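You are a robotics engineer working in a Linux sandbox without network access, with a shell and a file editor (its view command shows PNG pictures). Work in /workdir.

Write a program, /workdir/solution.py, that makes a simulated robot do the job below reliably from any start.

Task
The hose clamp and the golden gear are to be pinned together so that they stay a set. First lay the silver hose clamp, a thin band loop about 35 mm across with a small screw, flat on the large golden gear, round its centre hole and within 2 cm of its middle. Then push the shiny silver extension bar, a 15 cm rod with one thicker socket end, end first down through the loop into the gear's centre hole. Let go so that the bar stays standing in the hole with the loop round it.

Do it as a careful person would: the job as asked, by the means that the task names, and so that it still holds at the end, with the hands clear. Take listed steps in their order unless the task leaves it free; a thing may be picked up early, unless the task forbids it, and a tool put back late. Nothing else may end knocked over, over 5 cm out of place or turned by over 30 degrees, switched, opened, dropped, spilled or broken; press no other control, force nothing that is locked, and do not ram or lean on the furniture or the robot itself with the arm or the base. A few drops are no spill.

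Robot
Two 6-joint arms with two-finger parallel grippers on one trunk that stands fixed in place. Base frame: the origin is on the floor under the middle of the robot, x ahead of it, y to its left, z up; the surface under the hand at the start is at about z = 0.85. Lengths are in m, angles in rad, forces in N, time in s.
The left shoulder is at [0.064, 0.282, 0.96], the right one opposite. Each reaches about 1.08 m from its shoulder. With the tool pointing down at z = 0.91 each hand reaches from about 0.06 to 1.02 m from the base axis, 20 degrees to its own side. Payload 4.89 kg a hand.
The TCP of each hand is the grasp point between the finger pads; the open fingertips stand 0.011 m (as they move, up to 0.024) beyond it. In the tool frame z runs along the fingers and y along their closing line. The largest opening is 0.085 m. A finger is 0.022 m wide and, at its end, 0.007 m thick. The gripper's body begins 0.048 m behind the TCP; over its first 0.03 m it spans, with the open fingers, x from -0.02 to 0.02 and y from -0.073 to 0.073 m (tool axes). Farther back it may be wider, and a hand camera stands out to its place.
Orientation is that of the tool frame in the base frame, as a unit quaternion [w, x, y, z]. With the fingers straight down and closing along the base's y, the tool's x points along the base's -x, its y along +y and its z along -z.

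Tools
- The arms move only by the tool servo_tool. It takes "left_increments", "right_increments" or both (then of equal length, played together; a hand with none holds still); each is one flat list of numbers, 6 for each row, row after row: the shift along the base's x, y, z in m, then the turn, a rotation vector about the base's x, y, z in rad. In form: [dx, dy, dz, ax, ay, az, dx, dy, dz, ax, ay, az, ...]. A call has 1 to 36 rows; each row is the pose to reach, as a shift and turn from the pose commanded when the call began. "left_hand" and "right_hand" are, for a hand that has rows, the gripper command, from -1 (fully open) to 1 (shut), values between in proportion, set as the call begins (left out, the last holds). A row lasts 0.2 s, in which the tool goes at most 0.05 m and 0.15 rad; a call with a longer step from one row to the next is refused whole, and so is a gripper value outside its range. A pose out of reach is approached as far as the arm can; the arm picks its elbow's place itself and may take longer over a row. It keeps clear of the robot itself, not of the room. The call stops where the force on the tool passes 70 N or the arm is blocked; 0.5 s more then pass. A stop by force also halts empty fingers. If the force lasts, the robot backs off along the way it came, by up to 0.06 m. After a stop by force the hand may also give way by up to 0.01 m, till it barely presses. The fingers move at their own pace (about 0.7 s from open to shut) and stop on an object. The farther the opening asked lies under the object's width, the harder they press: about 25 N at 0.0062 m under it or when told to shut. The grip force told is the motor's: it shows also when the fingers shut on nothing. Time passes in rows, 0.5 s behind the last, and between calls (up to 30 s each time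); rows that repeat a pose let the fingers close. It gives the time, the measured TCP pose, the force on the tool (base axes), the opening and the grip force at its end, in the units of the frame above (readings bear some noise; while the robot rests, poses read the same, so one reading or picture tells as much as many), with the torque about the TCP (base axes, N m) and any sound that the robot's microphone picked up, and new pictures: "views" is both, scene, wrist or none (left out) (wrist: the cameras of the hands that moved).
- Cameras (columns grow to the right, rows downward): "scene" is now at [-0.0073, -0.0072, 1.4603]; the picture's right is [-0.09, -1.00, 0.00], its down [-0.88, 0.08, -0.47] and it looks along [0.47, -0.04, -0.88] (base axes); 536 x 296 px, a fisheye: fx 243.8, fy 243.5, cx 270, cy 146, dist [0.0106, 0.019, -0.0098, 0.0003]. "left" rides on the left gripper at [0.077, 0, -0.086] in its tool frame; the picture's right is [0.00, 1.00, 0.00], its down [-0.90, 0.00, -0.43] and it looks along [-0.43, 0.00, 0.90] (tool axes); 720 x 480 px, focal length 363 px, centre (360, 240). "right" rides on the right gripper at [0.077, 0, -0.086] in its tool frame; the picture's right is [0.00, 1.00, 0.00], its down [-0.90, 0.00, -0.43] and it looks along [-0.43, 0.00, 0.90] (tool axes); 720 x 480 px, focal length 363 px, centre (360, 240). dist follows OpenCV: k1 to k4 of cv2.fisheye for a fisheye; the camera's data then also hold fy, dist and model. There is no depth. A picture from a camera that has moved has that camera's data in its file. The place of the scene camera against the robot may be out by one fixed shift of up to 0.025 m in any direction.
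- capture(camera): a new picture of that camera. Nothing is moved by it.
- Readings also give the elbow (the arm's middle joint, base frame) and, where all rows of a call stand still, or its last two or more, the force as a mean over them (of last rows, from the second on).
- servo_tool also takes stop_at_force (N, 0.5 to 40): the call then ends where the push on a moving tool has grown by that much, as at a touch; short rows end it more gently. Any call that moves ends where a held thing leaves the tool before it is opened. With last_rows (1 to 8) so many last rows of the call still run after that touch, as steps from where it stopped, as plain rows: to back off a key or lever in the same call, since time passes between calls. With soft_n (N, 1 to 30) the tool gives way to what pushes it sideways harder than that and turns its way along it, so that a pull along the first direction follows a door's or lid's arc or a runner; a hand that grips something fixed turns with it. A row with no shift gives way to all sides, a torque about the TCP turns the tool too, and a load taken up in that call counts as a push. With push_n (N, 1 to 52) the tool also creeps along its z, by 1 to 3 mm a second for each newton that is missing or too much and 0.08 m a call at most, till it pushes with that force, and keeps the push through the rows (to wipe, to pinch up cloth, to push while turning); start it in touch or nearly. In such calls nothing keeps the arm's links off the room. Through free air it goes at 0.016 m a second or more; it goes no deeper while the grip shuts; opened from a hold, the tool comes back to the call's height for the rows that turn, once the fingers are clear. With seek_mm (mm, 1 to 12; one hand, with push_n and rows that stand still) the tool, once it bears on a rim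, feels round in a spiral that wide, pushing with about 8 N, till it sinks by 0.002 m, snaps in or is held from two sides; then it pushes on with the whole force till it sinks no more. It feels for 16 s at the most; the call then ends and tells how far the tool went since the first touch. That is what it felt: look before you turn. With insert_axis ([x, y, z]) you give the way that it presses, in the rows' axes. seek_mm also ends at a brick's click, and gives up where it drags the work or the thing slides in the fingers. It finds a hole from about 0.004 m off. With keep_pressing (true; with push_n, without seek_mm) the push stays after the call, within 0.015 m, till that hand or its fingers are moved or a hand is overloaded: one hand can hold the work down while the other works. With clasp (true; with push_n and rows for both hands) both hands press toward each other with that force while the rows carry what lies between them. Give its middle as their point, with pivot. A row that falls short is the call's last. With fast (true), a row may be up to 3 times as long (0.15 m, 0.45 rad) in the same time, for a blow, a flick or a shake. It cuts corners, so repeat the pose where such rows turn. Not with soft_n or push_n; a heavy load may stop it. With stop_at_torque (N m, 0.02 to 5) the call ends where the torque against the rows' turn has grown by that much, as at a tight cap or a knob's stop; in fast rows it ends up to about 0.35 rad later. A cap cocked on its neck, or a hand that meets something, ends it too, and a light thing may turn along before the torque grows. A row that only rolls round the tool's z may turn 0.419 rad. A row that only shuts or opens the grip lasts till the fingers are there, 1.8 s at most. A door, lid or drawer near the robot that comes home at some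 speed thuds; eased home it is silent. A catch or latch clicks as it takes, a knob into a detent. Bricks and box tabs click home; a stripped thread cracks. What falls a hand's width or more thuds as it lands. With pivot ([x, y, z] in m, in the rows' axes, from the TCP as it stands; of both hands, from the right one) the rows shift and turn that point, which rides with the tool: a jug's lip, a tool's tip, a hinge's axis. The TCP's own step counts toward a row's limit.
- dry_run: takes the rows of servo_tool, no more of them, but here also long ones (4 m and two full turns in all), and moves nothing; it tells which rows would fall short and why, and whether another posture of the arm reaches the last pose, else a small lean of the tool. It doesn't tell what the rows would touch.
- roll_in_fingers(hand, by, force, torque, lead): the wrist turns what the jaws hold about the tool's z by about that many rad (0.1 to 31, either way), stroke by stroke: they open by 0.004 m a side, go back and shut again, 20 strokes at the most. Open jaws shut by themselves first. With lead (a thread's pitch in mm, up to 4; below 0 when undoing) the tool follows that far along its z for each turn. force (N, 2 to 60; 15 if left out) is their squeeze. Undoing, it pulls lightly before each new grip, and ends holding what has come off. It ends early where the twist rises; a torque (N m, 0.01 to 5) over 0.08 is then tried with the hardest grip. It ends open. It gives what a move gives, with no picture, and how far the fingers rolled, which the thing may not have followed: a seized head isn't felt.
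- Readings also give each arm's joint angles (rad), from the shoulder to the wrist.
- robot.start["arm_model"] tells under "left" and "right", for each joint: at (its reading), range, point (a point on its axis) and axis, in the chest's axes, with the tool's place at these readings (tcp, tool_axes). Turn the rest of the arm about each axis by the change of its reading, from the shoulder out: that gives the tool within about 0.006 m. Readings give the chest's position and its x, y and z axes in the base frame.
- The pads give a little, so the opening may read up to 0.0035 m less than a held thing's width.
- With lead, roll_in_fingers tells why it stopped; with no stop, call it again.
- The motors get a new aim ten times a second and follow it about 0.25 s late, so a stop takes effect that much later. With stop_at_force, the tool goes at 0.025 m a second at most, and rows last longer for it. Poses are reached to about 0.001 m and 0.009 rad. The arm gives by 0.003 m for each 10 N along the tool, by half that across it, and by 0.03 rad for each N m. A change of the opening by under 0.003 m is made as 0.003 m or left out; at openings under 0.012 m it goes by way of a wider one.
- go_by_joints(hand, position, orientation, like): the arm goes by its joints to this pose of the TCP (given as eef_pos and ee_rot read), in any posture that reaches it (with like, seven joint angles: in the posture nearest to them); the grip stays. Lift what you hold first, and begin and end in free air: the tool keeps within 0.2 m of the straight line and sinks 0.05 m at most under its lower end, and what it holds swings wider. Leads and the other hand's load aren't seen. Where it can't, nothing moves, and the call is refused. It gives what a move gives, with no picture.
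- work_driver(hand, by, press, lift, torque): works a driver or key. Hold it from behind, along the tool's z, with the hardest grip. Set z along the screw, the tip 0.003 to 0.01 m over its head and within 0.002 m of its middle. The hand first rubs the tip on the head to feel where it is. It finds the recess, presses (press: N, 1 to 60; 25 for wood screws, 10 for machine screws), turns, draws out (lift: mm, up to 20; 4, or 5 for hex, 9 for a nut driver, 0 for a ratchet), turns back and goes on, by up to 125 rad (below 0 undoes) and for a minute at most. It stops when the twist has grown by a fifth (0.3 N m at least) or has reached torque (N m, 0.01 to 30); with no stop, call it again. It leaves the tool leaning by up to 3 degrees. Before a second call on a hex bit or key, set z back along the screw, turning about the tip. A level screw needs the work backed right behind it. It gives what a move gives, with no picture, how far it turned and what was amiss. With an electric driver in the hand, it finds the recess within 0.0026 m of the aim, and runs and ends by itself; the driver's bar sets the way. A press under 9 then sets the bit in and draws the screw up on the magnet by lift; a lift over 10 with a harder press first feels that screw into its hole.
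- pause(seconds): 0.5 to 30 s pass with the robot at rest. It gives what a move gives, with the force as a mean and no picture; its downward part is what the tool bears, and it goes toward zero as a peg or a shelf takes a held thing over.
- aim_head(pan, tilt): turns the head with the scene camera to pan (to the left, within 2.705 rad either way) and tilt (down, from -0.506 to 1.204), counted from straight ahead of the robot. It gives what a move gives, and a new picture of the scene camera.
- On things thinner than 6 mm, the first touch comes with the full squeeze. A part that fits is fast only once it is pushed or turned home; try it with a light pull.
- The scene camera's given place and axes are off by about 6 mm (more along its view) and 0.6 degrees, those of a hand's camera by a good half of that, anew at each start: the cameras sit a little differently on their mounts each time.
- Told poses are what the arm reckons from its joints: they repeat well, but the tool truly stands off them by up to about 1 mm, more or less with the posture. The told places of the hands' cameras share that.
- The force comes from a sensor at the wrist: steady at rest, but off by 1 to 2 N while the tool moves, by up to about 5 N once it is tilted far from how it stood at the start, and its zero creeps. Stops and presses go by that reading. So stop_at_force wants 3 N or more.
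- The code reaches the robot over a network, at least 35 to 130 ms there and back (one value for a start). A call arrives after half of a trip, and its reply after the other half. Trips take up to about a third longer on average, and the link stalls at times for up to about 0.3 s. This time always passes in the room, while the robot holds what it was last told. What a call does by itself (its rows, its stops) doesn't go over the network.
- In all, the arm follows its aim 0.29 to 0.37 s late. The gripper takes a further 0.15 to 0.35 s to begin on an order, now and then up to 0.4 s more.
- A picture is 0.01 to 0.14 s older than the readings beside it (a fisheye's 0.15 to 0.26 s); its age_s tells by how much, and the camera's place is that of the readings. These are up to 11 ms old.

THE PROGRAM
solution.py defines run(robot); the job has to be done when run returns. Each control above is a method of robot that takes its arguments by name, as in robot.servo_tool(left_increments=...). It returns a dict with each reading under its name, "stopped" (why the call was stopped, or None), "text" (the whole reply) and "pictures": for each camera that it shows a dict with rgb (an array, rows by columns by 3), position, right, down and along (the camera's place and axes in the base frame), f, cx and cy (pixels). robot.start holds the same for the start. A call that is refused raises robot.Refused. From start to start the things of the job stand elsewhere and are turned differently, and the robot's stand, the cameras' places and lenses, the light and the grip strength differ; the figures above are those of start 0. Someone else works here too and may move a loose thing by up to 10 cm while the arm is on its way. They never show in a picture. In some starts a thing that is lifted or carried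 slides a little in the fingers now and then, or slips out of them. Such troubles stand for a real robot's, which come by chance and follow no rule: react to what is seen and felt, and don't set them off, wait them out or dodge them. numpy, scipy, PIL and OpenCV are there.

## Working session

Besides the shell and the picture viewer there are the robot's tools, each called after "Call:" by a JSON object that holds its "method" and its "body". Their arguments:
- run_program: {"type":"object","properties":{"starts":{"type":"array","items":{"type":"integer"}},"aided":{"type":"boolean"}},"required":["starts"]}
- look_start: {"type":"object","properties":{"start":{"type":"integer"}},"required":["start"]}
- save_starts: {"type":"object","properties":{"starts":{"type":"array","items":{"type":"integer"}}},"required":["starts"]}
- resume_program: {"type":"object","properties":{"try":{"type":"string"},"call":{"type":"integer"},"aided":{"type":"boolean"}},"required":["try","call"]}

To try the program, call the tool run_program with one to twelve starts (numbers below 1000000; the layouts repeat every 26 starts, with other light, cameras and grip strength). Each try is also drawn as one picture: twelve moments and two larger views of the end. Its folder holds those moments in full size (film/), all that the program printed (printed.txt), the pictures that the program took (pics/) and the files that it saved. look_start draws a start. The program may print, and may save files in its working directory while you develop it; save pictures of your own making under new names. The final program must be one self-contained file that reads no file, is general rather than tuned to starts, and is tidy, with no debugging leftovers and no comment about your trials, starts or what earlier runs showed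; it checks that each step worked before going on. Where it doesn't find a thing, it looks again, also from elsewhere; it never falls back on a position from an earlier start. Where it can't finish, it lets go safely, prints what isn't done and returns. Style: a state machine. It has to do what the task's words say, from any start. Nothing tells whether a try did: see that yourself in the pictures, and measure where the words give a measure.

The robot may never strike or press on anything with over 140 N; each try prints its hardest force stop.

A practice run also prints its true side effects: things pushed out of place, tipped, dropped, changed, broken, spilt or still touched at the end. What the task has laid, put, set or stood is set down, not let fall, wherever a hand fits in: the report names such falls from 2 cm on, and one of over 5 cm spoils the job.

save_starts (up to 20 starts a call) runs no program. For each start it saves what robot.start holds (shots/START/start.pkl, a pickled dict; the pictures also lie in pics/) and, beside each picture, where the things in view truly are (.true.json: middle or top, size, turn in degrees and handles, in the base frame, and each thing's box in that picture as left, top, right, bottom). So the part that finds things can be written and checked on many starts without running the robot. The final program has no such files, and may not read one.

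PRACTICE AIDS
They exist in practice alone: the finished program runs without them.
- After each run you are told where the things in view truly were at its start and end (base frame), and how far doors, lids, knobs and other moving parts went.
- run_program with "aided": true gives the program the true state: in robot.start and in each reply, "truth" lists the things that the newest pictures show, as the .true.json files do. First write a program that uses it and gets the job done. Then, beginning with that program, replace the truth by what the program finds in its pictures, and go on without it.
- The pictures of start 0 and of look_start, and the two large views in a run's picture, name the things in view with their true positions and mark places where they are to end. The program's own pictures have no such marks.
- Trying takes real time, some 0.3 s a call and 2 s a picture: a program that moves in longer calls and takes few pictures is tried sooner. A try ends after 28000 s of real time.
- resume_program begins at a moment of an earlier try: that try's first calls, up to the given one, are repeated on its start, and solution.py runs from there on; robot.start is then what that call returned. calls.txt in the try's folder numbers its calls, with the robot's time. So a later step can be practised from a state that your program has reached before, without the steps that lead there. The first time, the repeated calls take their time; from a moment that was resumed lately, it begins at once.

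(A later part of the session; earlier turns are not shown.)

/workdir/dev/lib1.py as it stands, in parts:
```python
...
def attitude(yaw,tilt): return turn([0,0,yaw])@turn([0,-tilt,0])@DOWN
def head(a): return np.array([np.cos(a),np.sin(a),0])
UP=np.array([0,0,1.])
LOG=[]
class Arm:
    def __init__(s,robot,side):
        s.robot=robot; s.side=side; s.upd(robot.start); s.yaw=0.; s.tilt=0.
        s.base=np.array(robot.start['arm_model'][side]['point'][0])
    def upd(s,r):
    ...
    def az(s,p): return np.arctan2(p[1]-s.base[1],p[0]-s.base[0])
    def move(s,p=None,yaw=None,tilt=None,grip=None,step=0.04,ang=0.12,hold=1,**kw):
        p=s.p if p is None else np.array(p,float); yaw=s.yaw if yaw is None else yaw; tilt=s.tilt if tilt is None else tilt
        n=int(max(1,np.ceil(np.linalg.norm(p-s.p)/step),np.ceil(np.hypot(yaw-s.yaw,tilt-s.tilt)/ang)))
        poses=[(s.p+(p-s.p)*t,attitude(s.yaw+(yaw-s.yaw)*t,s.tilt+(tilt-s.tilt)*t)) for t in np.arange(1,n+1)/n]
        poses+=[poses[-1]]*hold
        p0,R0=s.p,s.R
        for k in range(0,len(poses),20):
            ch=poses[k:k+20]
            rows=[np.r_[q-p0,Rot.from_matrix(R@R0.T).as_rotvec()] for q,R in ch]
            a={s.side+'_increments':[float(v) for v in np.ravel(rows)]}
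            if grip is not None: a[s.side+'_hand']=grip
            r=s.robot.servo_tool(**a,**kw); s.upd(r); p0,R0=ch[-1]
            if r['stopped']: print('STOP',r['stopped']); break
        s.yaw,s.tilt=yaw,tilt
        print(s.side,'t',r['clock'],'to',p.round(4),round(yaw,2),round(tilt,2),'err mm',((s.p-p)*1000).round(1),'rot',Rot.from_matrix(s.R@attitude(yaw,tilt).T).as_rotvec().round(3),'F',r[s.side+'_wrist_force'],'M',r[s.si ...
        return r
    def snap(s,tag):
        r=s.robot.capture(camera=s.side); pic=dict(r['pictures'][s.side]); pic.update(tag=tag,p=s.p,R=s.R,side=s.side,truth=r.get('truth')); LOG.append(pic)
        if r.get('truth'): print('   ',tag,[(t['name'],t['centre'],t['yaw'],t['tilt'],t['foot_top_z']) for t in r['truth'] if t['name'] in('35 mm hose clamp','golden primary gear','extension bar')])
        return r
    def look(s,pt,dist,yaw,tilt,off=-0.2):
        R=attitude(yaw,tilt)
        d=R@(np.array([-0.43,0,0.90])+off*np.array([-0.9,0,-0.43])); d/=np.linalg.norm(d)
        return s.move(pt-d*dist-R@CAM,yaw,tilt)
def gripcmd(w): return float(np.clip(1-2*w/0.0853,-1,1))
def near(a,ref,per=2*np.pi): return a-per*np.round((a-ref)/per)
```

View /tmp/a.png

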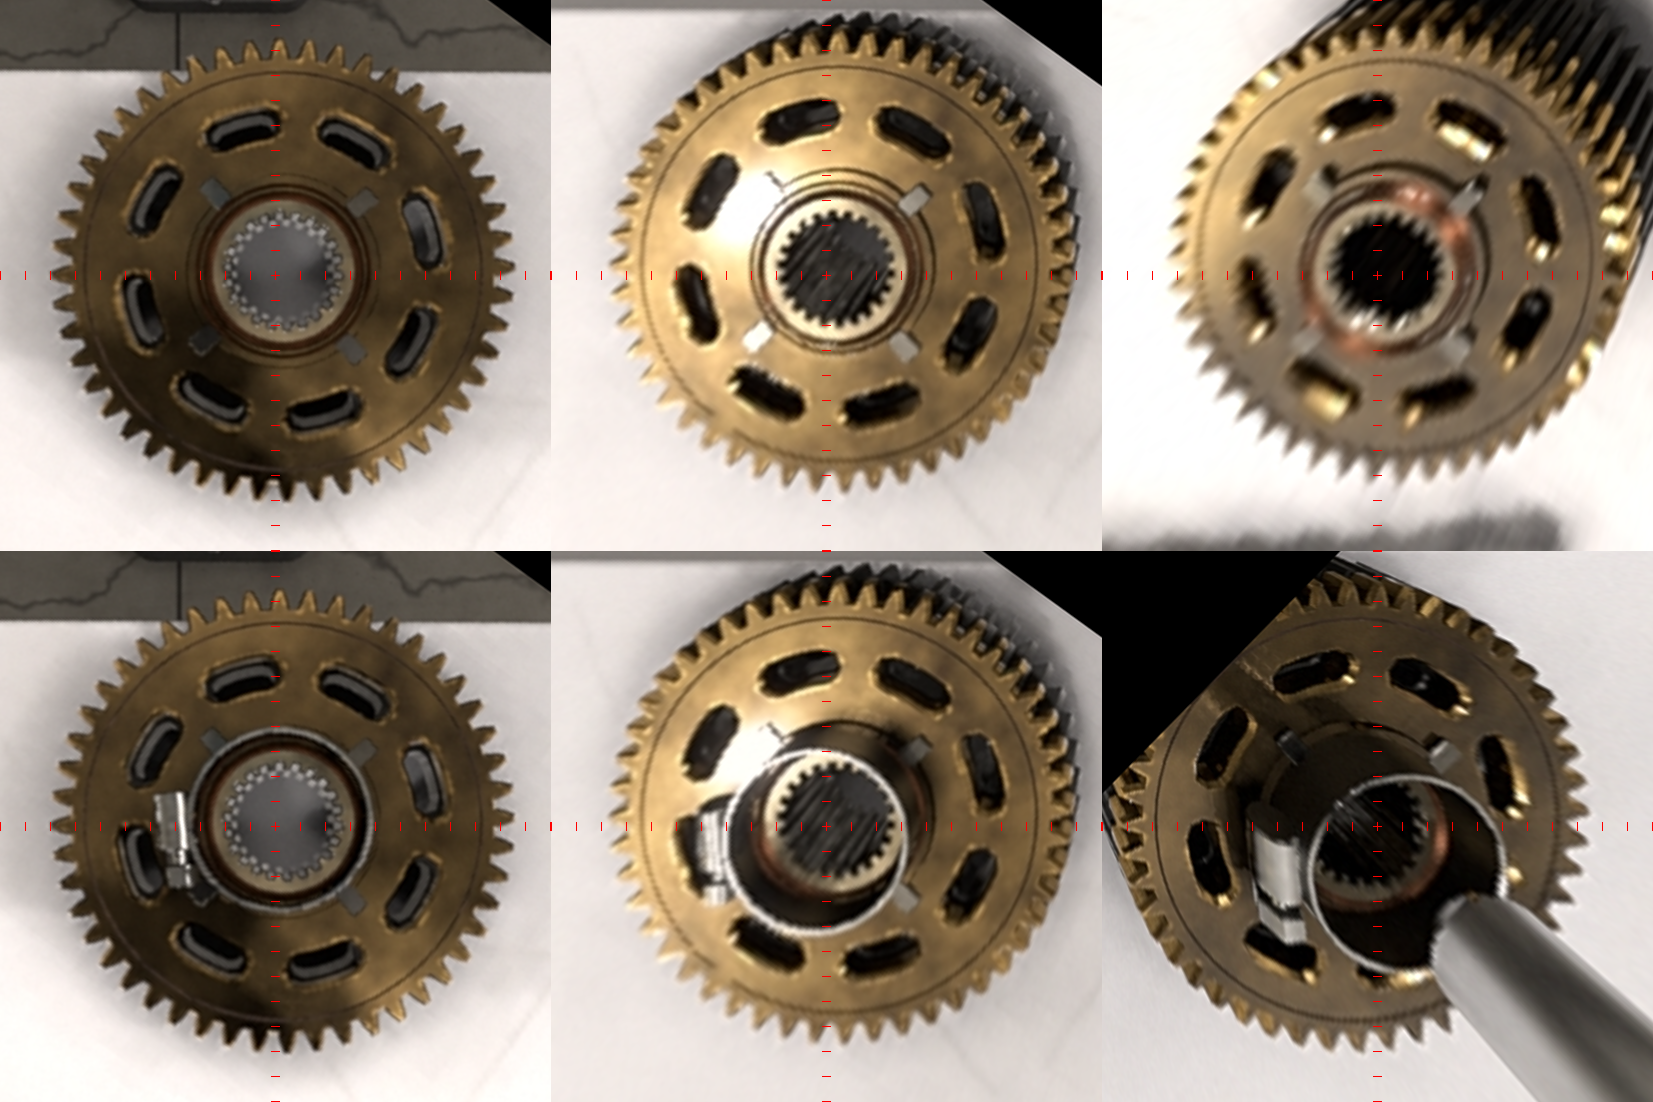

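```bash
cd /workdir; python3 - <<'E'
s=open('dev/lib1.py').read()
# track the commanded pose
s=s.replace("s.yaw=0.; s.tilt=0.\n","s.yaw=0.; s.tilt=0.; s.aim=s.p.copy()\n")
s=s.replace("p=s.p if p is None","p=s.aim if p is None").replace("np.linalg.norm(p-s.p)/step","np.linalg.norm(p-s.aim)/step").replace("(s.p+(p-s.p)*t,","(s.aim+(p-s.aim)*t,").replace("p0,R0=s.p,s.R","p0,R0=s.aim,attitude(s.yaw,s.tilt)")
s=s.replace("        s.yaw,s.tilt=yaw,tilt\n","""        s.yaw,s.tilt=yaw,tilt
        if r['stopped'] and np.linalg.norm(p-s.aim)>1e-6:
            u=(p-s.aim)/np.linalg.norm(p-s.aim); s.aim=s.aim+u*((s.p-s.aim)@u)
        else: s.aim=p
        if np.linalg.norm(s.aim-s.p)>0.004: print('SHORT',r['text'][-300:]); s.aim=s.p.copy()
""")
s=s.replace("LOG.append(pic)","pic['opening']=r[s.side+'_opening']; LOG.append(pic)\n        for t in r['truth']: TR[t['name']]=t").replace("LOG=[]","LOG=[];TR={}")
open('dev/lib2.py','w').write(s)
E
cat dev/lib2.py > solution.py; cat >> solution.py <<'E'
def run(robot):
    try: job(robot)
    finally: pickle.dump(LOG,open('log.pkl','wb'))
def job(robot):
    TR.update({t['name']:t for t in robot.start['truth']})
    L=Arm(robot,'left');R=Arm(robot,'right')
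    G=lambda: np.r_[TR['golden primary gear']['centre'][:2],0.871]
    sa=lambda: np.radians(TR['35 mm hose clamp']['yaw'])
    C=lambda: np.array(TR['35 mm hose clamp']['centre'])-0.0033*head(sa())
    B=lambda: np.array(TR['extension bar']['centre'])
    ba=lambda: np.radians(TR['extension bar']['yaw'])
    L.look(np.array([0.64,0.22,0.85]),0.36,0,-0.25,-0.2); L.snap('survey')
    R.look(np.array([0.64,-0.25,0.85]),0.36,0,-0.25,-0.2); R.snap('survey')
    R.move([0.42,-0.52,1.12],0,0)
    L.look(G(),0.2,L.az(G()),-0.1,-0.2); L.snap('gear')
    L.look(C(),0.2,L.az(C()),-0.1,-0.2); L.snap('clamp')
    for k in range(3):
        yaw=near(sa()+0.17,L.az(C()),np.pi)
        L.move(np.r_[C()[:2],0.92],yaw,0,grip=gripcmd(0.05)); L.snap('preclamp')
        L.move(np.r_[C()[:2],0.885]); L.move(np.r_[C()[:2],0.865],step=0.002,stop_at_force=3); L.move(L.aim+0.002*UP)
        r=L.move(grip=1,hold=5)
        L.move(L.aim+0.04*UP,step=0.02); L.snap('heldclamp')
        r=L.move(np.r_[G()[:2],0.915],near(yaw,L.az(G()),np.pi),step=0.03); L.snap('overgear')
        if L.r['left_opening']>0.02: break
        L.move(L.aim+0.06*UP,grip=-1); L.snap('lost')
    L.move(np.r_[G()[:2],0.902]); L.move(np.r_[G()[:2],0.88],step=0.002,stop_at_force=3); L.snap('touch')
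    L.move(grip=gripcmd(0.05),hold=4)
    L.move(L.aim+0.06*UP)
    L.look(G(),0.16,L.az(G()),-0.1,-0.2); L.snap('on')
    L.move([0.42,0.5,1.12],0,0,grip=-1)
    R.look(B(),0.22,R.az(B()),-0.1,-0.2); R.snap('bar')
    th=np.radians(35)
    for k in range(3):
        yaw=R.az(B())+np.clip(near(ba()-R.az(B()),-0.17),-3.1,2.75)
        Rg=attitude(yaw,-th); corner=np.array([-0.011,0,0.0243])
        tgt=lambda: np.r_[B()[:2],0.851]-0.01*head(ba())-Rg@corner
        R.move(tgt()+0.1*UP,yaw,-th,grip=gripcmd(0.035))
        R.move(tgt()+0.05*UP); R.snap('prebar')
        R.move(tgt()+0.01*UP); R.move(tgt()-0.01*UP,step=0.002,stop_at_force=3); R.move(R.aim+0.002*UP)
        R.move(grip=1,hold=5); R.snap('bar0')
        tip=R.R.T@(np.r_[B()[:2],0.859]-0.075*head(ba())-R.p); print('tip',tip)
        R.move(R.aim+0.06*UP,step=0.02); R.snap('bar1')
        ya=(R.az(G())+L.az(G()))/2+np.pi/4; ti=np.pi/2-th; Ri=attitude(ya,ti)
        R.move(G()+0.035*UP-Ri@tip-0.1*head(ya),ya,ti); R.snap('ready')
        if R.r['right_opening']>0.005: break
        R.move(R.aim+0.06*UP,grip=-1,tilt=0); R.snap('lost')
    L.look(G()+0.03*UP,0.25,ya-np.pi/2,0.4,0.0); L.snap('sideready')
    R.move(G()+0.035*UP-Ri@tip); R.snap('bar35'); L.snap('side35')
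    R.move(G()+0.018*UP-Ri@tip); R.snap('bar18'); L.snap('side18')
    R.move(R.aim+np.r_[(G()-B())[:2],0]); R.move(R.aim-0.045*UP,step=0.002,stop_at_force=4); print('tip z',(R.p+R.R@tip)[2]); R.snap('in'); L.snap('sidein')
    R.move(grip=gripcmd(0.05),hold=5)
    R.move(R.aim-0.07*head(ya)+0.04*UP,step=0.02); R.snap('end'); L.snap('sideend')
E
```

```text
(no output)
```

Call:
{"method": "run_program", "body": {"starts": [1,2,3,4,5,6,7,8,10,11,12,13], "aided": true}}

```text
start 1: the program crashed; ended at 2 s after 2 calls; force stops 0; side effects: none; picture: runs/006_start1/film.png
truly, at the start (base frame, m): 35 mm hose clamp middle [0.694, 0.167, 0.854], turned 168.0 degrees; golden primary gear middle [0.614, -0.081, 0.86], turned 15.0 degrees; extension bar middle [0.595, -0.43, 0.859], turned 119.0 degrees
truly, at the end (base frame, m): 35 mm hose clamp middle [0.694, 0.167, 0.854], turned 168.0 degrees; golden primary gear middle [0.614, -0.081, 0.86], turned 15.0 degrees; extension bar middle [0.595, -0.43, 0.859], turned 119.0 degrees; brass cable eye middle [0.954, 0.098, 0.87], turned 107.0 degrees; thin black lead middle [0.958, 0.114, 0.857]; earth lead middle [1.02, 0.17, 0.858]; ribbed starter cable middle [1.026, 0.131, 0.863]; booted cable terminal middle [1.042, 0.271, 0.862], turned 51.0 degrees; black wire connector middle [0.903, -0.057, 0.858], turned -141.0 degrees; rubber grommet middle [0.981, 0.022, 0.858], turned -90.0 degrees; thin signal wire middle [0.956, -0.031, 0.869]; M10 x 105 head bolt middle [0.904, -0.076, 0.86], turned -129.0 degrees; M6 x 20 flange bolt middle [0.97, -0.02, 0.857], turned -74.0 degrees
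left t 2.3 to [0.6939 0.22   1.1076] 0 -0.25 err mm [ 0.4  0.1 -0. ] rot [ 0.002 -0.001 -0.002] F [-0.4, -0.1, 0.3] M [-0.01, -0.08, 0.0] open 0.0851 0.0 [0.094, 0.553, 0.0, 0.901, 1.206, 1.55, 0.089]
Traceback (most recent call last):
  File "solution.py", line 50, in run
    try: job(robot)
         ~~~^^^^^^^
  File "solution.py", line 60, in job
    L.look(np.array([0.64,0.22,0.85]),0.36,0,-0.25,-0.2); L.snap('survey')
                                                          ~~~~~~^^^^^^^^^^
  File "solution.py", line 39, in snap
    r=s.robot.capture(camera=s.side); pic=dict(r['pictures'][s.side]); pic.update(tag=tag,p=s.p,R=s.R,side=s.side,truth=r.get('truth')); pic['opening']=r[s.side+'_opening']; LOG.append(pic)
                                                                                                                                                        ~^^^^^^^^^^^^^^^^^^^
KeyError: 'left_opening'

start 2: the program crashed; ended at 2 s after 2 calls; force stops 0; side effects: none; picture: runs/006_start2/film.png
truly, at the start (base frame, m): 35 mm hose clamp middle [0.754, 0.026, 0.854], turned -70.0 degrees; golden primary gear middle [0.645, 0.19, 0.86], turned 177.0 degrees; extension bar middle [0.656, 0.008, 0.859], turned -123.0 degrees
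truly, at the end (base frame, m): 35 mm hose clamp middle [0.754, 0.026, 0.854], turned -70.0 degrees; golden primary gear middle [0.645, 0.19, 0.86], turned 177.0 degrees; extension bar middle [0.656, 0.008, 0.859], turned -123.0 degrees; black wire connector middle [0.953, 0.043, 0.858], turned -141.0 degrees; thin black lead middle [1.008, 0.214, 0.857]; M10 x 105 head bolt middle [0.954, 0.024, 0.86], turned -129.0 degrees; thin signal wire middle [1.006, 0.069, 0.869]; tall 10 mm hex nut middle [0.994, 0.041, 0.856], turned -2.0 degrees; M6 x 20 flange bolt middle [1.02, 0.08, 0.857], turned -74.0 degrees; clutch lifter plate middle [1.0, 0.022, 0.856], turned -90.0 degrees; M10 x 100 head bolt middle [1.011, 0.02, 0.867], turned -116.0 degrees
left t 2.2 to [0.6939 0.22   1.1076] 0 -0.25 err mm [-0.5 -0.4 -0.4] rot [-0.004  0.001 -0.001] F [0.3, 0.6, 0.3] M [-0.07, 0.05, 0.02] open 0.085 0.1 [0.094, 0.552, 0.0, 0.906, 1.21, 1.545, 0.089]
Traceback (most recent call last):
  File "solution.py", line 50, in run
    try: job(robot)
         ~~~^^^^^^^
  File "solution.py", line 60, in job
    L.look(np.array([0.64,0.22,0.85]),0.36,0,-0.25,-0.2); L.snap('survey')
                                                          ~~~~~~^^^^^^^^^^
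  File "solution.py", line 39, in snap
    r=s.robot.capture(camera=s.side); pic=dict(r['pictures'][s.side]); pic.update(tag=tag,p=s.p,R=s.R,side=s.side,truth=r.get('truth')); pic['opening']=r[s.side+'_opening']; LOG.append(pic)
                                                                                                                                                        ~^^^^^^^^^^^^^^^^^^^
KeyError: 'left_opening'

start 3: the program crashed; ended at 2 s after 2 calls; force stops 0; side effects: none; picture: runs/006_start3/film.png
truly, at the start (base frame, m): 35 mm hose clamp middle [0.793, 0.178, 0.854], turned -75.0 degrees; golden primary gear middle [0.607, -0.15, 0.86], turned 139.0 degrees; extension bar middle [0.665, -0.047, 0.859], turned -172.0 degrees
truly, at the end (base frame, m): 35 mm hose clamp middle [0.793, 0.178, 0.854], turned -75.0 degrees; golden primary gear middle [0.607, -0.15, 0.86], turned 139.0 degrees; extension bar middle [0.665, -0.047, 0.859], turned -172.0 degrees; thin black lead middle [1.008, 0.164, 0.857]; black wire connector middle [0.953, -0.007, 0.858], turned -141.0 degrees; M10 x 105 head bolt middle [0.954, -0.026, 0.86], turned -129.0 degrees; thin signal wire middle [1.006, 0.019, 0.869]
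left t 1.9 to [0.6939 0.22   1.1076] 0 -0.25 err mm [-0.5  0.1 -0.2] rot [ 0.002 -0.001 -0.002] F [-0.2, -0.4, 0.2] M [0.06, -0.04, 0.01] open 0.0851 0.1 [0.094, 0.55, 0.0, 0.908, 1.211, 1.55, 0.091]
Traceback (most recent call last):
  File "solution.py", line 50, in run
    try: job(robot)
         ~~~^^^^^^^
  File "solution.py", line 60, in job
    L.look(np.array([0.64,0.22,0.85]),0.36,0,-0.25,-0.2); L.snap('survey')
                                                          ~~~~~~^^^^^^^^^^
  File "solution.py", line 39, in snap
    r=s.robot.capture(camera=s.side); pic=dict(r['pictures'][s.side]); pic.update(tag=tag,p=s.p,R=s.R,side=s.side,truth=r.get('truth')); pic['opening']=r[s.side+'_opening']; LOG.append(pic)
                                                                                                                                                        ~^^^^^^^^^^^^^^^^^^^
KeyError: 'left_opening'

start 4: the program crashed; ended at 2 s after 2 calls; force stops 0; side effects: none; picture: runs/006_start4/film.png
truly, at the start (base frame, m): 35 mm hose clamp middle [0.654, 0.294, 0.854], turned -7.0 degrees; golden primary gear middle [0.603, 0.064, 0.86], turned 66.0 degrees; extension bar middle [0.608, -0.195, 0.859], turned 161.0 degrees
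truly, at the end (base frame, m): 35 mm hose clamp middle [0.654, 0.294, 0.854], turned -7.0 degrees; golden primary gear middle [0.603, 0.064, 0.86], turned 66.0 degrees; extension bar middle [0.608, -0.195, 0.859], turned 161.0 degrees; black wire connector middle [0.953, 0.043, 0.858], turned -141.0 degrees; thin black lead middle [1.008, 0.214, 0.857]; M10 x 105 head bolt middle [0.954, 0.024, 0.86], turned -129.0 degrees; thin signal wire middle [1.006, 0.069, 0.869]; tall 10 mm hex nut middle [0.994, 0.041, 0.856], turned -2.0 degrees; rubber grommet middle [1.031, 0.122, 0.858], turned -90.0 degrees; M6 x 20 flange bolt middle [1.02, 0.08, 0.857], turned -74.0 degrees; clutch lifter plate middle [1.0, 0.022, 0.856], turned -90.0 degrees; M10 x 100 head bolt middle [1.011, 0.02, 0.867], turned -116.0 degrees
left t 2.3 to [0.6939 0.22   1.1076] 0 -0.25 err mm [-0.5  0.3 -0.2] rot [-0.004  0.001  0.   ] F [-1.2, 0.7, -0.6] M [-0.1, -0.12, 0.05] open 0.0852 0.0 [0.093, 0.55, 0.0, 0.908, 1.21, 1.545, 0.091]
Traceback (most recent call last):
  File "solution.py", line 50, in run
    try: job(robot)
         ~~~^^^^^^^
  File "solution.py", line 60, in job
    L.look(np.array([0.64,0.22,0.85]),0.36,0,-0.25,-0.2); L.snap('survey')
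                                                          ~~~~~~^^^^^^^^^^
  File "solution.py", line 39, in snap
    r=s.robot.capture(camera=s.side); pic=dict(r['pictures'][s.side]); pic.update(tag=tag,p=s.p,R=s.R,side=s.side,truth=r.get('truth')); pic['opening']=r[s.side+'_opening']; LOG.append(pic)
                                                                                                                                                        ~^^^^^^^^^^^^^^^^^^^
KeyError: 'left_opening'

start 5: the program crashed; ended at 3 s after 2 calls; force stops 0; side effects: none; picture: runs/006_start5/film.png
truly, at the start (base frame, m): 35 mm hose clamp middle [0.678, 0.34, 0.854], turned 33.0 degrees; golden primary gear middle [0.546, 0.066, 0.86], turned 179.0 degrees; extension bar middle [0.616, -0.144, 0.859], turned -94.0 degrees
truly, at the end (base frame, m): 35 mm hose clamp middle [0.678, 0.34, 0.854], turned 33.0 degrees; golden primary gear middle [0.546, 0.066, 0.86], turned 179.0 degrees; extension bar middle [0.616, -0.144, 0.859], turned -94.0 degrees; brass cable eye middle [0.954, 0.148, 0.87], turned 107.0 degrees; thin black lead middle [0.958, 0.164, 0.857]; black wire connector middle [0.903, -0.007, 0.858], turned -141.0 degrees; thin signal wire middle [0.956, 0.019, 0.869]; M10 x 105 head bolt middle [0.904, -0.026, 0.86], turned -129.0 degrees; rubber grommet middle [0.982, 0.072, 0.858], turned -90.0 degrees; earth lead middle [1.02, 0.22, 0.858]; ribbed starter cable middle [1.026, 0.181, 0.863]; M6 x 20 flange bolt middle [0.97, 0.03, 0.857], turned -74.0 degrees; tall 10 mm hex nut middle [0.944, -0.009, 0.856], turned -3.0 degrees; steel spacer sleeve middle [1.005, 0.05, 0.866], turned -90.0 degrees; clutch lifter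 plate middle [0.95, -0.029, 0.856], turned -90.0 degrees; M10 x 100 head bolt middle [0.961, -0.03, 0.867], turned -116.0 degrees
left t 2.5 to [0.6939 0.22   1.1076] 0 -0.25 err mm [-0.2  0.8 -0.3] rot [ 0.004 -0.003  0.001] F [-0.8, -0.5, 0.3] M [0.06, -0.12, -0.03] open 0.0852 0.1 [0.094, 0.55, 0.0, 0.909, 1.213, 1.552, 0.093]
Traceback (most recent call last):
  File "solution.py", line 50, in run
    try: job(robot)
         ~~~^^^^^^^
  File "solution.py", line 60, in job
    L.look(np.array([0.64,0.22,0.85]),0.36,0,-0.25,-0.2); L.snap('survey')
                                                          ~~~~~~^^^^^^^^^^
  File "solution.py", line 39, in snap
    r=s.robot.capture(camera=s.side); pic=dict(r['pictures'][s.side]); pic.update(tag=tag,p=s.p,R=s.R,side=s.side,truth=r.get('truth')); pic['opening']=r[s.side+'_opening']; LOG.append(pic)
                                                                                                                                                        ~^^^^^^^^^^^^^^^^^^^
KeyError: 'left_opening'

start 6: the program crashed; ended at 2 s after 2 calls; force stops 0; side effects: none; picture: runs/006_start6/film.png
truly, at the start (base frame, m): 35 mm hose clamp middle [0.692, 0.282, 0.854], turned 63.0 degrees; golden primary gear middle [0.52, 0.153, 0.86], turned 35.0 degrees; extension bar middle [0.611, -0.135, 0.859], turned -43.0 degrees
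truly, at the end (base frame, m): 35 mm hose clamp middle [0.692, 0.282, 0.854], turned 63.0 degrees; golden primary gear middle [0.52, 0.153, 0.86], turned 35.0 degrees; extension bar middle [0.611, -0.135, 0.859], turned -43.0 degrees; brass cable eye middle [0.904, 0.198, 0.87], turned 107.0 degrees; thin black lead middle [0.908, 0.214, 0.857]; black wire connector middle [0.853, 0.043, 0.858], turned -141.0 degrees; thin signal wire middle [0.906, 0.069, 0.869]; M10 x 105 head bolt middle [0.854, 0.024, 0.86], turned -129.0 degrees; rubber grommet middle [0.932, 0.122, 0.858], turned -90.0 degrees; M6 x 20 flange bolt middle [0.92, 0.08, 0.857], turned -74.0 degrees; tall 10 mm hex nut middle [0.894, 0.041, 0.856], turned -3.0 degrees; ribbed starter cable middle [0.976, 0.231, 0.863]; earth lead middle [0.97, 0.27, 0.858]; steel spacer sleeve middle [0.955, 0.1, 0.866], turned -90.0 degrees; clutch lifter plate middle [0.9, 0.021, 0.856], turned -90.0 degrees; M10 x 100 head bolt middle [0.911, 0.02, 0.867], turned -116.0 degrees
left t 2.3 to [0.6939 0.22   1.1076] 0 -0.25 err mm [-0.   0.3 -0.7] rot [-0.    -0.001 -0.004] F [-0.9, 0.0, -0.1] M [0.0, -0.13, 0.04] open 0.0853 0.1 [0.094, 0.552, 0.0, 0.906, 1.21, 1.548, 0.089]
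Traceback (most recent call last):
  File "solution.py", line 50, in run
    try: job(robot)
         ~~~^^^^^^^
  File "solution.py", line 60, in job
    L.look(np.array([0.64,0.22,0.85]),0.36,0,-0.25,-0.2); L.snap('survey')
                                                          ~~~~~~^^^^^^^^^^
  File "solution.py", line 39, in snap
    r=s.robot.capture(camera=s.side); pic=dict(r['pictures'][s.side]); pic.update(tag=tag,p=s.p,R=s.R,side=s.side,truth=r.get('truth')); pic['opening']=r[s.side+'_opening']; LOG.append(pic)
                                                                                                                                                        ~^^^^^^^^^^^^^^^^^^^
KeyError: 'left_opening'

start 7: the program crashed; ended at 2 s after 2 calls; force stops 0; side effects: none; picture: runs/006_start7/film.png
truly, at the start (base frame, m): 35 mm hose clamp middle [0.567, 0.208, 0.854], turned -158.0 degrees; golden primary gear middle [0.677, -0.033, 0.86], turned 6.0 degrees; extension bar middle [0.668, -0.39, 0.859], turned -144.0 degrees; brass cable eye middle [0.954, 0.148, 0.87], turned 107.0 degrees; thin black lead middle [0.958, 0.164, 0.857]; M6 x 25 flange bolt middle [0.846, -0.388, 0.857], turned 147.0 degrees; earth lead middle [1.02, 0.22, 0.858]; black wire connector middle [0.903, -0.007, 0.858], turned -141.0 degrees; ribbed starter cable middle [1.026, 0.181, 0.863]; rubber grommet middle [0.982, 0.072, 0.858], turned -90.0 degrees; booted cable terminal middle [1.042, 0.321, 0.862], turned 51.0 degrees; M10 x 105 head bolt middle [0.904, -0.026, 0.86], turned -129.0 degrees
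truly, at the end (base frame, m): 35 mm hose clamp middle [0.567, 0.208, 0.854], turned -158.0 degrees; golden primary gear middle [0.677, -0.033, 0.86], turned 6.0 degrees; extension bar middle [0.668, -0.39, 0.859], turned -144.0 degrees; brass cable eye middle [0.954, 0.148, 0.87], turned 107.0 degrees; thin black lead middle [0.958, 0.164, 0.857]; M10 x 105 head bolt middle [0.904, -0.026, 0.86], turned -129.0 degrees; rubber grommet middle [0.982, 0.072, 0.858], turned -90.0 degrees; earth lead middle [1.02, 0.22, 0.858]; M6 x 25 flange bolt middle [0.846, -0.388, 0.857], turned 147.0 degrees; ribbed starter cable middle [1.026, 0.181, 0.863]; M6 x 20 flange bolt middle [0.97, 0.03, 0.857], turned -74.0 degrees; steel spacer sleeve middle [1.005, 0.05, 0.866], turned -90.0 degrees; booted cable terminal middle [1.042, 0.321, 0.862], turned 51.0 degrees; M10 x 100 head bolt middle [0.961, -0.03, 0.867], turned -116.0 degrees
left t 1.5 to [0.6939 0.22   1.1076] 0 -0.25 err mm [-0.1 -0.1 -0.3] rot [-0.002 -0.001  0.   ] F [-0.6, 0.6, 0.3] M [-0.11, -0.09, 0.0] open 0.0853 0.1 [0.094, 0.552, 0.0, 0.906, 1.21, 1.546, 0.091]
Traceback (most recent call last):
  File "solution.py", line 50, in run
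    try: job(robot)
         ~~~^^^^^^^
  File "solution.py", line 60, in job
    L.look(np.array([0.64,0.22,0.85]),0.36,0,-0.25,-0.2); L.snap('survey')
                                                          ~~~~~~^^^^^^^^^^
  File "solution.py", line 39, in snap
    r=s.robot.capture(camera=s.side); pic=dict(r['pictures'][s.side]); pic.update(tag=tag,p=s.p,R=s.R,side=s.side,truth=r.get('truth')); pic['opening']=r[s.side+'_opening']; LOG.append(pic)
                                                                                                                                                        ~^^^^^^^^^^^^^^^^^^^
KeyError: 'left_opening'

start 8: the program crashed; ended at 2 s after 2 calls; force stops 0; side effects: none; picture: runs/006_start8/film.png
truly, at the start (base frame, m): 35 mm hose clamp middle [0.673, 0.268, 0.854], turned 120.0 degrees; golden primary gear middle [0.598, -0.103, 0.86], turned -146.0 degrees; extension bar middle [0.65, -0.287, 0.859], turned 14.0 degrees; M6 x 25 flange bolt middle [0.896, -0.388, 0.857], turned 147.0 degrees; M6 x 42 flange bolt middle [0.979, -0.354, 0.857], turned 63.0 degrees; M4 x 10 pan screw middle [0.991, -0.355, 0.855], turned -89.0 degrees; steel oil cup middle [0.8, -0.66, 0.873], turned -90.0 degrees; M6 x 25 flange bolt middle [1.0, -0.334, 0.857], turned -86.0 degrees; sealing washer middle [1.004, -0.312, 0.853], turned -90.0 degrees; M6 x 18 socket screw middle [1.017, -0.352, 0.857], turned 93.0 degrees; M10 x 105 head bolt middle [0.972, -0.159, 0.86], turned -77.0 degrees; long pickup cable middle [1.027, -0.337, 0.859]; M5 x 15 flange bolt middle [0.996, -0.188, 0.857], turned -178.0 degrees; M10 x 105 head bolt middle [1.011, -0.195, 0.86], turned -92.0 degrees
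truly, at the end (base frame, m): 35 mm hose clamp middle [0.673, 0.268, 0.854], turned 120.0 degrees; golden primary gear middle [0.598, -0.103, 0.86], turned -146.0 degrees; extension bar middle [0.65, -0.287, 0.859], turned 14.0 degrees; M6 x 25 flange bolt middle [0.896, -0.388, 0.857], turned 147.0 degrees; M6 x 42 flange bolt middle [0.979, -0.354, 0.857], turned 63.0 degrees; M4 x 10 pan screw middle [0.991, -0.355, 0.855], turned -89.0 degrees; thin black lead middle [1.008, 0.164, 0.857]; steel oil cup middle [0.8, -0.66, 0.873], turned -90.0 degrees; M6 x 25 flange bolt middle [1.0, -0.334, 0.857], turned -86.0 degrees; sealing washer middle [1.004, -0.312, 0.853], turned -90.0 degrees; black wire connector middle [0.953, -0.007, 0.858], turned -141.0 degrees; M6 x 18 socket screw middle [1.017, -0.352, 0.857], turned 93.0 degrees; M10 x 105 head bolt middle [0.972, -0.159, 0.86], turned -77.0 degrees; long pickup cable middle [1.027, -0.337, 0.859]; M10 x 105 head bolt middle [0.954, -0.026, 0.86], turned -129.0 degrees; M5 x 15 flange bolt middle [0.996, -0.188, 0.857], turned -178.0 degrees
left t 1.9 to [0.6939 0.22   1.1076] 0 -0.25 err mm [ 0.1  0.3 -0. ] rot [-0.002 -0.001  0.   ] F [-0.6, 0.8, 0.6] M [-0.12, -0.11, 0.06] open 0.0851 0.0 [0.093, 0.553, 0.0, 0.902, 1.206, 1.546, 0.089]
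Traceback (most recent call last):
  File "solution.py", line 50, in run
    try: job(robot)
         ~~~^^^^^^^
  File "solution.py", line 60, in job
    L.look(np.array([0.64,0.22,0.85]),0.36,0,-0.25,-0.2); L.snap('survey')
                                                          ~~~~~~^^^^^^^^^^
  File "solution.py", line 39, in snap
    r=s.robot.capture(camera=s.side); pic=dict(r['pictures'][s.side]); pic.update(tag=tag,p=s.p,R=s.R,side=s.side,truth=r.get('truth')); pic['opening']=r[s.side+'_opening']; LOG.append(pic)
                                                                                                                                                        ~^^^^^^^^^^^^^^^^^^^
KeyError: 'left_opening'

start 10: the program crashed; ended at 2 s after 2 calls; force stops 0; side effects: none; picture: runs/006_start10/film.png
truly, at the start (base frame, m): 35 mm hose clamp middle [0.673, 0.392, 0.854], turned 98.0 degrees; golden primary gear middle [0.593, -0.023, 0.86], turned 42.0 degrees; extension bar middle [0.536, -0.24, 0.859], turned 56.0 degrees
truly, at the end (base frame, m): 35 mm hose clamp middle [0.673, 0.392, 0.854], turned 98.0 degrees; golden primary gear middle [0.593, -0.023, 0.86], turned 42.0 degrees; extension bar middle [0.536, -0.24, 0.859], turned 56.0 degrees; brass cable eye middle [0.954, 0.148, 0.87], turned 107.0 degrees; thin black lead middle [0.958, 0.164, 0.857]; black wire connector middle [0.903, -0.007, 0.858], turned -141.0 degrees; thin signal wire middle [0.956, 0.019, 0.869]; M10 x 105 head bolt middle [0.904, -0.026, 0.86], turned -129.0 degrees; rubber grommet middle [0.982, 0.072, 0.858], turned -90.0 degrees; earth lead middle [1.02, 0.22, 0.858]; ribbed starter cable middle [1.026, 0.181, 0.863];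 M6 x 20 flange bolt middle [0.97, 0.03, 0.857], turned -74.0 degrees; tall 10 mm hex nut middle [0.944, -0.009, 0.856], turned -3.0 degrees; steel spacer sleeve middle [1.005, 0.05, 0.866], turned -90.0 degrees; clutch lifter plate middle [0.95, -0.029, 0.856], turned -90.0 degrees; M10 x 100 head bolt middle [0.961, -0.03, 0.867], turned -116.0 degrees
left t 1.7 to [0.6939 0.22   1.1076] 0 -0.25 err mm [-0.   0.  -0.4] rot [ 0.    -0.001  0.   ] F [-0.2, -0.1, 0.9] M [0.02, -0.04, -0.01] open 0.0853 0.0 [0.094, 0.552, 0.0, 0.906, 1.211, 1.548, 0.091]
Traceback (most recent call last):
  File "solution.py", line 50, in run
    try: job(robot)
         ~~~^^^^^^^
  File "solution.py", line 60, in job
    L.look(np.array([0.64,0.22,0.85]),0.36,0,-0.25,-0.2); L.snap('survey')
                                                          ~~~~~~^^^^^^^^^^
  File "solution.py", line 39, in snap
    r=s.robot.capture(camera=s.side); pic=dict(r['pictures'][s.side]); pic.update(tag=tag,p=s.p,R=s.R,side=s.side,truth=r.get('truth')); pic['opening']=r[s.side+'_opening']; LOG.append(pic)
                                                                                                                                                        ~^^^^^^^^^^^^^^^^^^^
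KeyError: 'left_opening'

start 11: the program crashed; ended at 2 s after 2 calls; force stops 0; side effects: none; picture: runs/006_start11/film.png
truly, at the start (base frame, m): 35 mm hose clamp middle [0.727, 0.4, 0.854], turned 9.0 degrees; golden primary gear middle [0.583, 0.192, 0.86], turned 54.0 degrees; extension bar middle [0.644, -0.202, 0.859], turned 118.0 degrees; M10 x 105 head bolt middle [0.922, -0.109, 0.86], turned -77.0 degrees; M10 x 105 head bolt middle [0.904, 0.024, 0.86], turned -129.0 degrees; thin black lead middle [0.958, 0.214, 0.857]; M10 x 105 head bolt middle [0.929, -0.063, 0.86], turned -77.0 degrees
truly, at the end (base frame, m): 35 mm hose clamp middle [0.727, 0.4, 0.854], turned 9.0 degrees; golden primary gear middle [0.583, 0.192, 0.86], turned 54.0 degrees; extension bar middle [0.644, -0.202, 0.859], turned 118.0 degrees; brass cable eye middle [0.954, 0.198, 0.87], turned 107.0 degrees; thin black lead middle [0.958, 0.214, 0.857]; black wire connector middle [0.903, 0.043, 0.858], turned -141.0 degrees; M10 x 105 head bolt middle [0.904, 0.024, 0.86], turned -129.0 degrees; thin signal wire middle [0.956, 0.069, 0.869]; rubber grommet middle [0.982, 0.122, 0.858], turned -90.0 degrees; tall 10 mm hex nut middle [0.944, 0.041, 0.856], turned -3.0 degrees; M6 x 20 flange bolt middle [0.97, 0.08, 0.857], turned -74.0 degrees; clutch lifter plate middle [0.95, 0.021, 0.856], turned -90.0 degrees; steel spacer sleeve middle [1.005, 0.1, 0.866], turned -90.0 degrees; M10 x 100 head bolt middle [0.961, 0.02, 0.867], turned -116.0 degrees; ribbed starter cable middle [1.026, 0.231, 0.863]; earth lead middle [1.02, 0.27, 0.858]
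left t 2.1 to [0.6939 0.22   1.1076] 0 -0.25 err mm [-0.6 -0.3  0.2] rot [0.    0.001 0.   ] F [-0.4, 0.2, -0.3] M [-0.04, -0.05, 0.03] open 0.0851 0.1 [0.094, 0.552, 0.0, 0.904, 1.206, 1.548, 0.093]
Traceback (most recent call last):
  File "solution.py", line 50, in run
    try: job(robot)
         ~~~^^^^^^^
  File "solution.py", line 60, in job
    L.look(np.array([0.64,0.22,0.85]),0.36,0,-0.25,-0.2); L.snap('survey')
                                                          ~~~~~~^^^^^^^^^^
  File "solution.py", line 39, in snap
    r=s.robot.capture(camera=s.side); pic=dict(r['pictures'][s.side]); pic.update(tag=tag,p=s.p,R=s.R,side=s.side,truth=r.get('truth')); pic['opening']=r[s.side+'_opening']; LOG.append(pic)
                                                                                                                                                        ~^^^^^^^^^^^^^^^^^^^
KeyError: 'left_opening'

start 12: the program crashed; ended at 2 s after 2 calls; force stops 0; side effects: none; picture: runs/006_start12/film.png
truly, at the start (base frame, m): 35 mm hose clamp middle [0.601, 0.188, 0.854], turned 35.0 degrees; golden primary gear middle [0.711, -0.008, 0.86], turned -131.0 degrees; extension bar middle [0.723, -0.288, 0.859], turned 41.0 degrees; M6 x 25 flange bolt middle [0.846, -0.338, 0.857], turned 147.0 degrees; black wire connector middle [0.903, 0.043, 0.858], turned -141.0 degrees; M10 x 105 head bolt middle [0.904, 0.024, 0.86], turned -129.0 degrees
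truly, at the end (base frame, m): 35 mm hose clamp middle [0.601, 0.188, 0.854], turned 35.0 degrees; golden primary gear middle [0.711, -0.008, 0.86], turned -131.0 degrees; extension bar middle [0.723, -0.288, 0.859], turned 41.0 degrees; brass cable eye middle [0.954, 0.198, 0.87], turned 107.0 degrees; thin black lead middle [0.958, 0.214, 0.857]; M10 x 105 head bolt middle [0.904, 0.024, 0.86], turned -129.0 degrees; thin signal wire middle [0.956, 0.069, 0.869]; rubber grommet middle [0.982, 0.122, 0.858], turned -90.0 degrees; M6 x 20 flange bolt middle [0.97, 0.08, 0.857], turned -74.0 degrees; steel spacer sleeve middle [1.005, 0.1, 0.866], turned -90.0 degrees; M10 x 100 head bolt middle [0.961, 0.02, 0.867], turned -116.0 degrees; ribbed starter cable middle [1.026, 0.231, 0.863]; earth lead middle [1.02, 0.27, 0.858]; M10 x 100 head bolt middle [0.949, -0.019, 0.864], turned -50.0 degrees; M6 x 25 flange bolt middle [0.846, -0.338, 0.857], turned 147.0 degrees; M10 x 105 head bolt middle [0.929, -0.063, 0.86], turned -77.0 degrees
left t 1.6 to [0.6939 0.22   1.1076] 0 -0.25 err mm [-0.   0.2 -0.5] rot [-0.002  0.001 -0.002] F [-0.2, 0.3, -0.3] M [-0.05, 0.01, 0.0] open 0.0853 0.0 [0.094, 0.552, 0.0, 0.908, 1.21, 1.546, 0.089]
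Traceback (most recent call last):
  File "solution.py", line 50, in run
    try: job(robot)
         ~~~^^^^^^^
  File "solution.py", line 60, in job
    L.look(np.array([0.64,0.22,0.85]),0.36,0,-0.25,-0.2); L.snap('survey')
                                                          ~~~~~~^^^^^^^^^^
  File "solution.py", line 39, in snap
    r=s.robot.capture(camera=s.side); pic=dict(r['pictures'][s.side]); pic.update(tag=tag,p=s.p,R=s.R,side=s.side,truth=r.get('truth')); pic['opening']=r[s.side+'_opening']; LOG.append(pic)
                                                                                                                                                        ~^^^^^^^^^^^^^^^^^^^
KeyError: 'left_opening'

start 13: the program crashed; ended at 3 s after 2 calls; force stops 0; side effects: none; picture: runs/006_start13/film.png
truly, at the start (base frame, m): 35 mm hose clamp middle [0.486, -0.026, 0.854], turned 10.0 degrees; golden primary gear middle [0.505, -0.135, 0.86], turned 97.0 degrees; extension bar middle [0.602, -0.331, 0.859], turned 82.0 degrees; M6 x 25 flange bolt middle [0.796, -0.438, 0.857], turned 147.0 degrees; steel oil cup middle [0.7, -0.71, 0.873], turned -90.0 degrees; M6 x 42 flange bolt middle [0.879, -0.404, 0.857], turned 63.0 degrees; M4 x 10 pan screw middle [0.891, -0.405, 0.855], turned -89.0 degrees; M6 x 25 flange bolt middle [0.9, -0.384, 0.857], turned -86.0 degrees; sealing washer middle [0.904, -0.362, 0.853], turned -90.0 degrees; M6 x 18 socket screw middle [0.917, -0.402, 0.857], turned 93.0 degrees; long pickup cable middle [0.927, -0.387, 0.859]
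truly, at the end (base frame, m): 35 mm hose clamp middle [0.486, -0.026, 0.854], turned 10.0 degrees; golden primary gear middle [0.505, -0.135, 0.86], turned 97.0 degrees; extension bar middle [0.602, -0.331, 0.859], turned 82.0 degrees; brass cable eye middle [0.904, 0.098, 0.87], turned 107.0 degrees; thin black lead middle [0.908, 0.114, 0.857]; M6 x 25 flange bolt middle [0.796, -0.438, 0.857], turned 147.0 degrees; earth lead middle [0.97, 0.17, 0.858]; ribbed starter cable middle [0.976, 0.131, 0.863]; booted cable terminal middle [0.992, 0.271, 0.862], turned 51.0 degrees; steel oil cup middle [0.7, -0.71, 0.873], turned -90.0 degrees; M6 x 38 flange bolt middle [0.983, 0.16, 0.857], turned -31.0 degrees; rubber grommet middle [0.931, 0.022, 0.858], turned -90.0 degrees; black wire connector middle [0.853, -0.057, 0.858], turned -141.0 degrees; M6 x 42 flange bolt middle [0.879, -0.404, 0.857], turned 63.0 degrees; thin signal wire middle [0.906, -0.031, 0.869]; M4 x 10 pan screw middle [0.891, -0.405, 0.855], turned -89.0 degrees
left t 2.6 to [0.6939 0.22   1.1076] 0 -0.25 err mm [-0.3  0.4  0.2] rot [-0.    -0.001 -0.004] F [0.0, -0.2, -0.6] M [0.01, 0.03, 0.0] open 0.0853 0.1 [0.093, 0.552, 0.0, 0.904, 1.208, 1.548, 0.087]
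Traceback (most recent call last):
  File "solution.py", line 50, in run
    try: job(robot)
         ~~~^^^^^^^
  File "solution.py", line 60, in job
    L.look(np.array([0.64,0.22,0.85]),0.36,0,-0.25,-0.2); L.snap('survey')
                                                          ~~~~~~^^^^^^^^^^
  File "solution.py", line 39, in snap
    r=s.robot.capture(camera=s.side); pic=dict(r['pictures'][s.side]); pic.update(tag=tag,p=s.p,R=s.R,side=s.side,truth=r.get('truth')); pic['opening']=r[s.side+'_opening']; LOG.append(pic)
                                                                                                                                                        ~^^^^^^^^^^^^^^^^^^^
KeyError: 'left_opening'
```

```bash
cd /workdir; rm -rf runs/006_*; sed -i "s/pic\['opening'\]=r\[s.side/pic['opening']=s.r[s.side/" solution.py dev/lib2.py
python3 - <<'E'
s=open('solution.py').read()
s=s.replace("LOG=[];TR={}","LOG=[];TR={}\nimport builtins\n_f=open('trace.txt','w')\ndef print(*a): builtins.print(*a,file=_f,flush=True)")
open('solution.py','w').write(s)
E
cp solution.py dev/collect.py
```

```text
(no output)
```

Call:
{"method": "run_program", "body": {"starts": [1,2,3], "aided": true}}

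```text
start 1: the program ran to its end; ended at 118 s after 87 calls; force stops 1, the hardest at 70 N; side effects: gear gold was pushed out of place; picture: runs/007_start1/film.png
truly, at the start (base frame, m): 35 mm hose clamp middle [0.694, 0.167, 0.854], turned 168.0 degrees; golden primary gear middle [0.614, -0.081, 0.86], turned 15.0 degrees; extension bar middle [0.595, -0.43, 0.859], turned 119.0 degrees
truly, at the end (base frame, m): 35 mm hose clamp middle [0.624, -0.069, 0.875], turned 130.0 degrees; golden primary gear middle [0.629, -0.07, 0.86], turned -29.0 degrees; extension bar middle [0.556, -0.309, 0.858], turned 96.0 degrees; M10 x 105 head bolt middle [0.904, -0.076, 0.86], turned -129.0 degrees; M10 x 105 head bolt middle [0.929, -0.163, 0.86], turned -77.0 degrees; M10 x 100 head bolt middle [0.961, -0.08, 0.867], turned -116.0 degrees; M10 x 100 head bolt middle [0.949, -0.119, 0.864], turned -50.0 degrees
truly, parts that move: oil pump gear turns from 0 (shut) to 360 (open) degrees: -0 at the start, -0 to -0 on the way, -0 at the end

start 2: the program ran to its end; ended at 84 s after 60 calls; force stops 0; side effects: none; picture: runs/007_start2/film.png
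truly, at the start (base frame, m): 35 mm hose clamp middle [0.754, 0.026, 0.854], turned -70.0 degrees; golden primary gear middle [0.645, 0.19, 0.86], turned 177.0 degrees; extension bar middle [0.656, 0.008, 0.859], turned -123.0 degrees
truly, at the end (base frame, m): 35 mm hose clamp middle [0.646, 0.187, 0.875], turned -70.0 degrees; golden primary gear middle [0.645, 0.19, 0.86], turned 177.0 degrees; extension bar middle [0.643, 0.188, 0.925], turned -120.0 degrees; black wire connector middle [0.953, 0.043, 0.858], turned -141.0 degrees; M10 x 105 head bolt middle [0.954, 0.024, 0.86], turned -129.0 degrees; thin signal wire middle [1.006, 0.069, 0.869]; brass cable eye middle [1.004, 0.198, 0.87], turned 107.0 degrees; clutch lifter plate middle [1.0, 0.022, 0.856], turned -90.0 degrees; M10 x 100 head bolt middle [1.011, 0.02, 0.867], turned -116.0 degrees; thin black lead middle [1.008, 0.214, 0.857]; M6 x 18 flange bolt middle [1.001, -0.005, 0.857], turned -45.0 degrees; M10 x 105 head bolt middle [0.979, -0.063, 0.86], turned -77.0 degrees; M6 x 20 flange bolt middle [1.02, 0.08, 0.857], turned -74.0 degrees; M10 x 100 head bolt middle [0.999, -0.018, 0.864], turned -50.0 degrees; rubber grommet middle [1.031, 0.122, 0.858], turned -90.0 degrees; M6 x 34 flange bolt middle [0.999, -0.048, 0.857], turned -60.0 degrees
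truly, parts that move: oil pump gear turns from 0 (shut) to 360 (open) degrees: -0 at the start, -0 to -0 on the way, -0 at the end

start 3: the program ran to its end; ended at 85 s after 59 calls; force stops 0; side effects: none; picture: runs/007_start3/film.png
truly, at the start (base frame, m): 35 mm hose clamp middle [0.793, 0.178, 0.854], turned -75.0 degrees; golden primary gear middle [0.607, -0.15, 0.86], turned 139.0 degrees; extension bar middle [0.665, -0.047, 0.859], turned -172.0 degrees
truly, at the end (base frame, m): 35 mm hose clamp middle [0.607, -0.153, 0.875], turned -75.0 degrees; golden primary gear middle [0.607, -0.15, 0.86], turned 139.0 degrees; extension bar middle [0.606, -0.151, 0.925], turned -139.0 degrees; M6 x 25 flange bolt middle [0.896, -0.388, 0.857], turned 147.0 degrees; M10 x 105 head bolt middle [0.954, -0.026, 0.86], turned -129.0 degrees; black wire connector middle [0.953, -0.007, 0.858], turned -141.0 degrees
truly, parts that move: oil pump gear turns from 0 (shut) to 360 (open) degrees: -0 at the start, -0 to -0 on the way, -0 at the end
```

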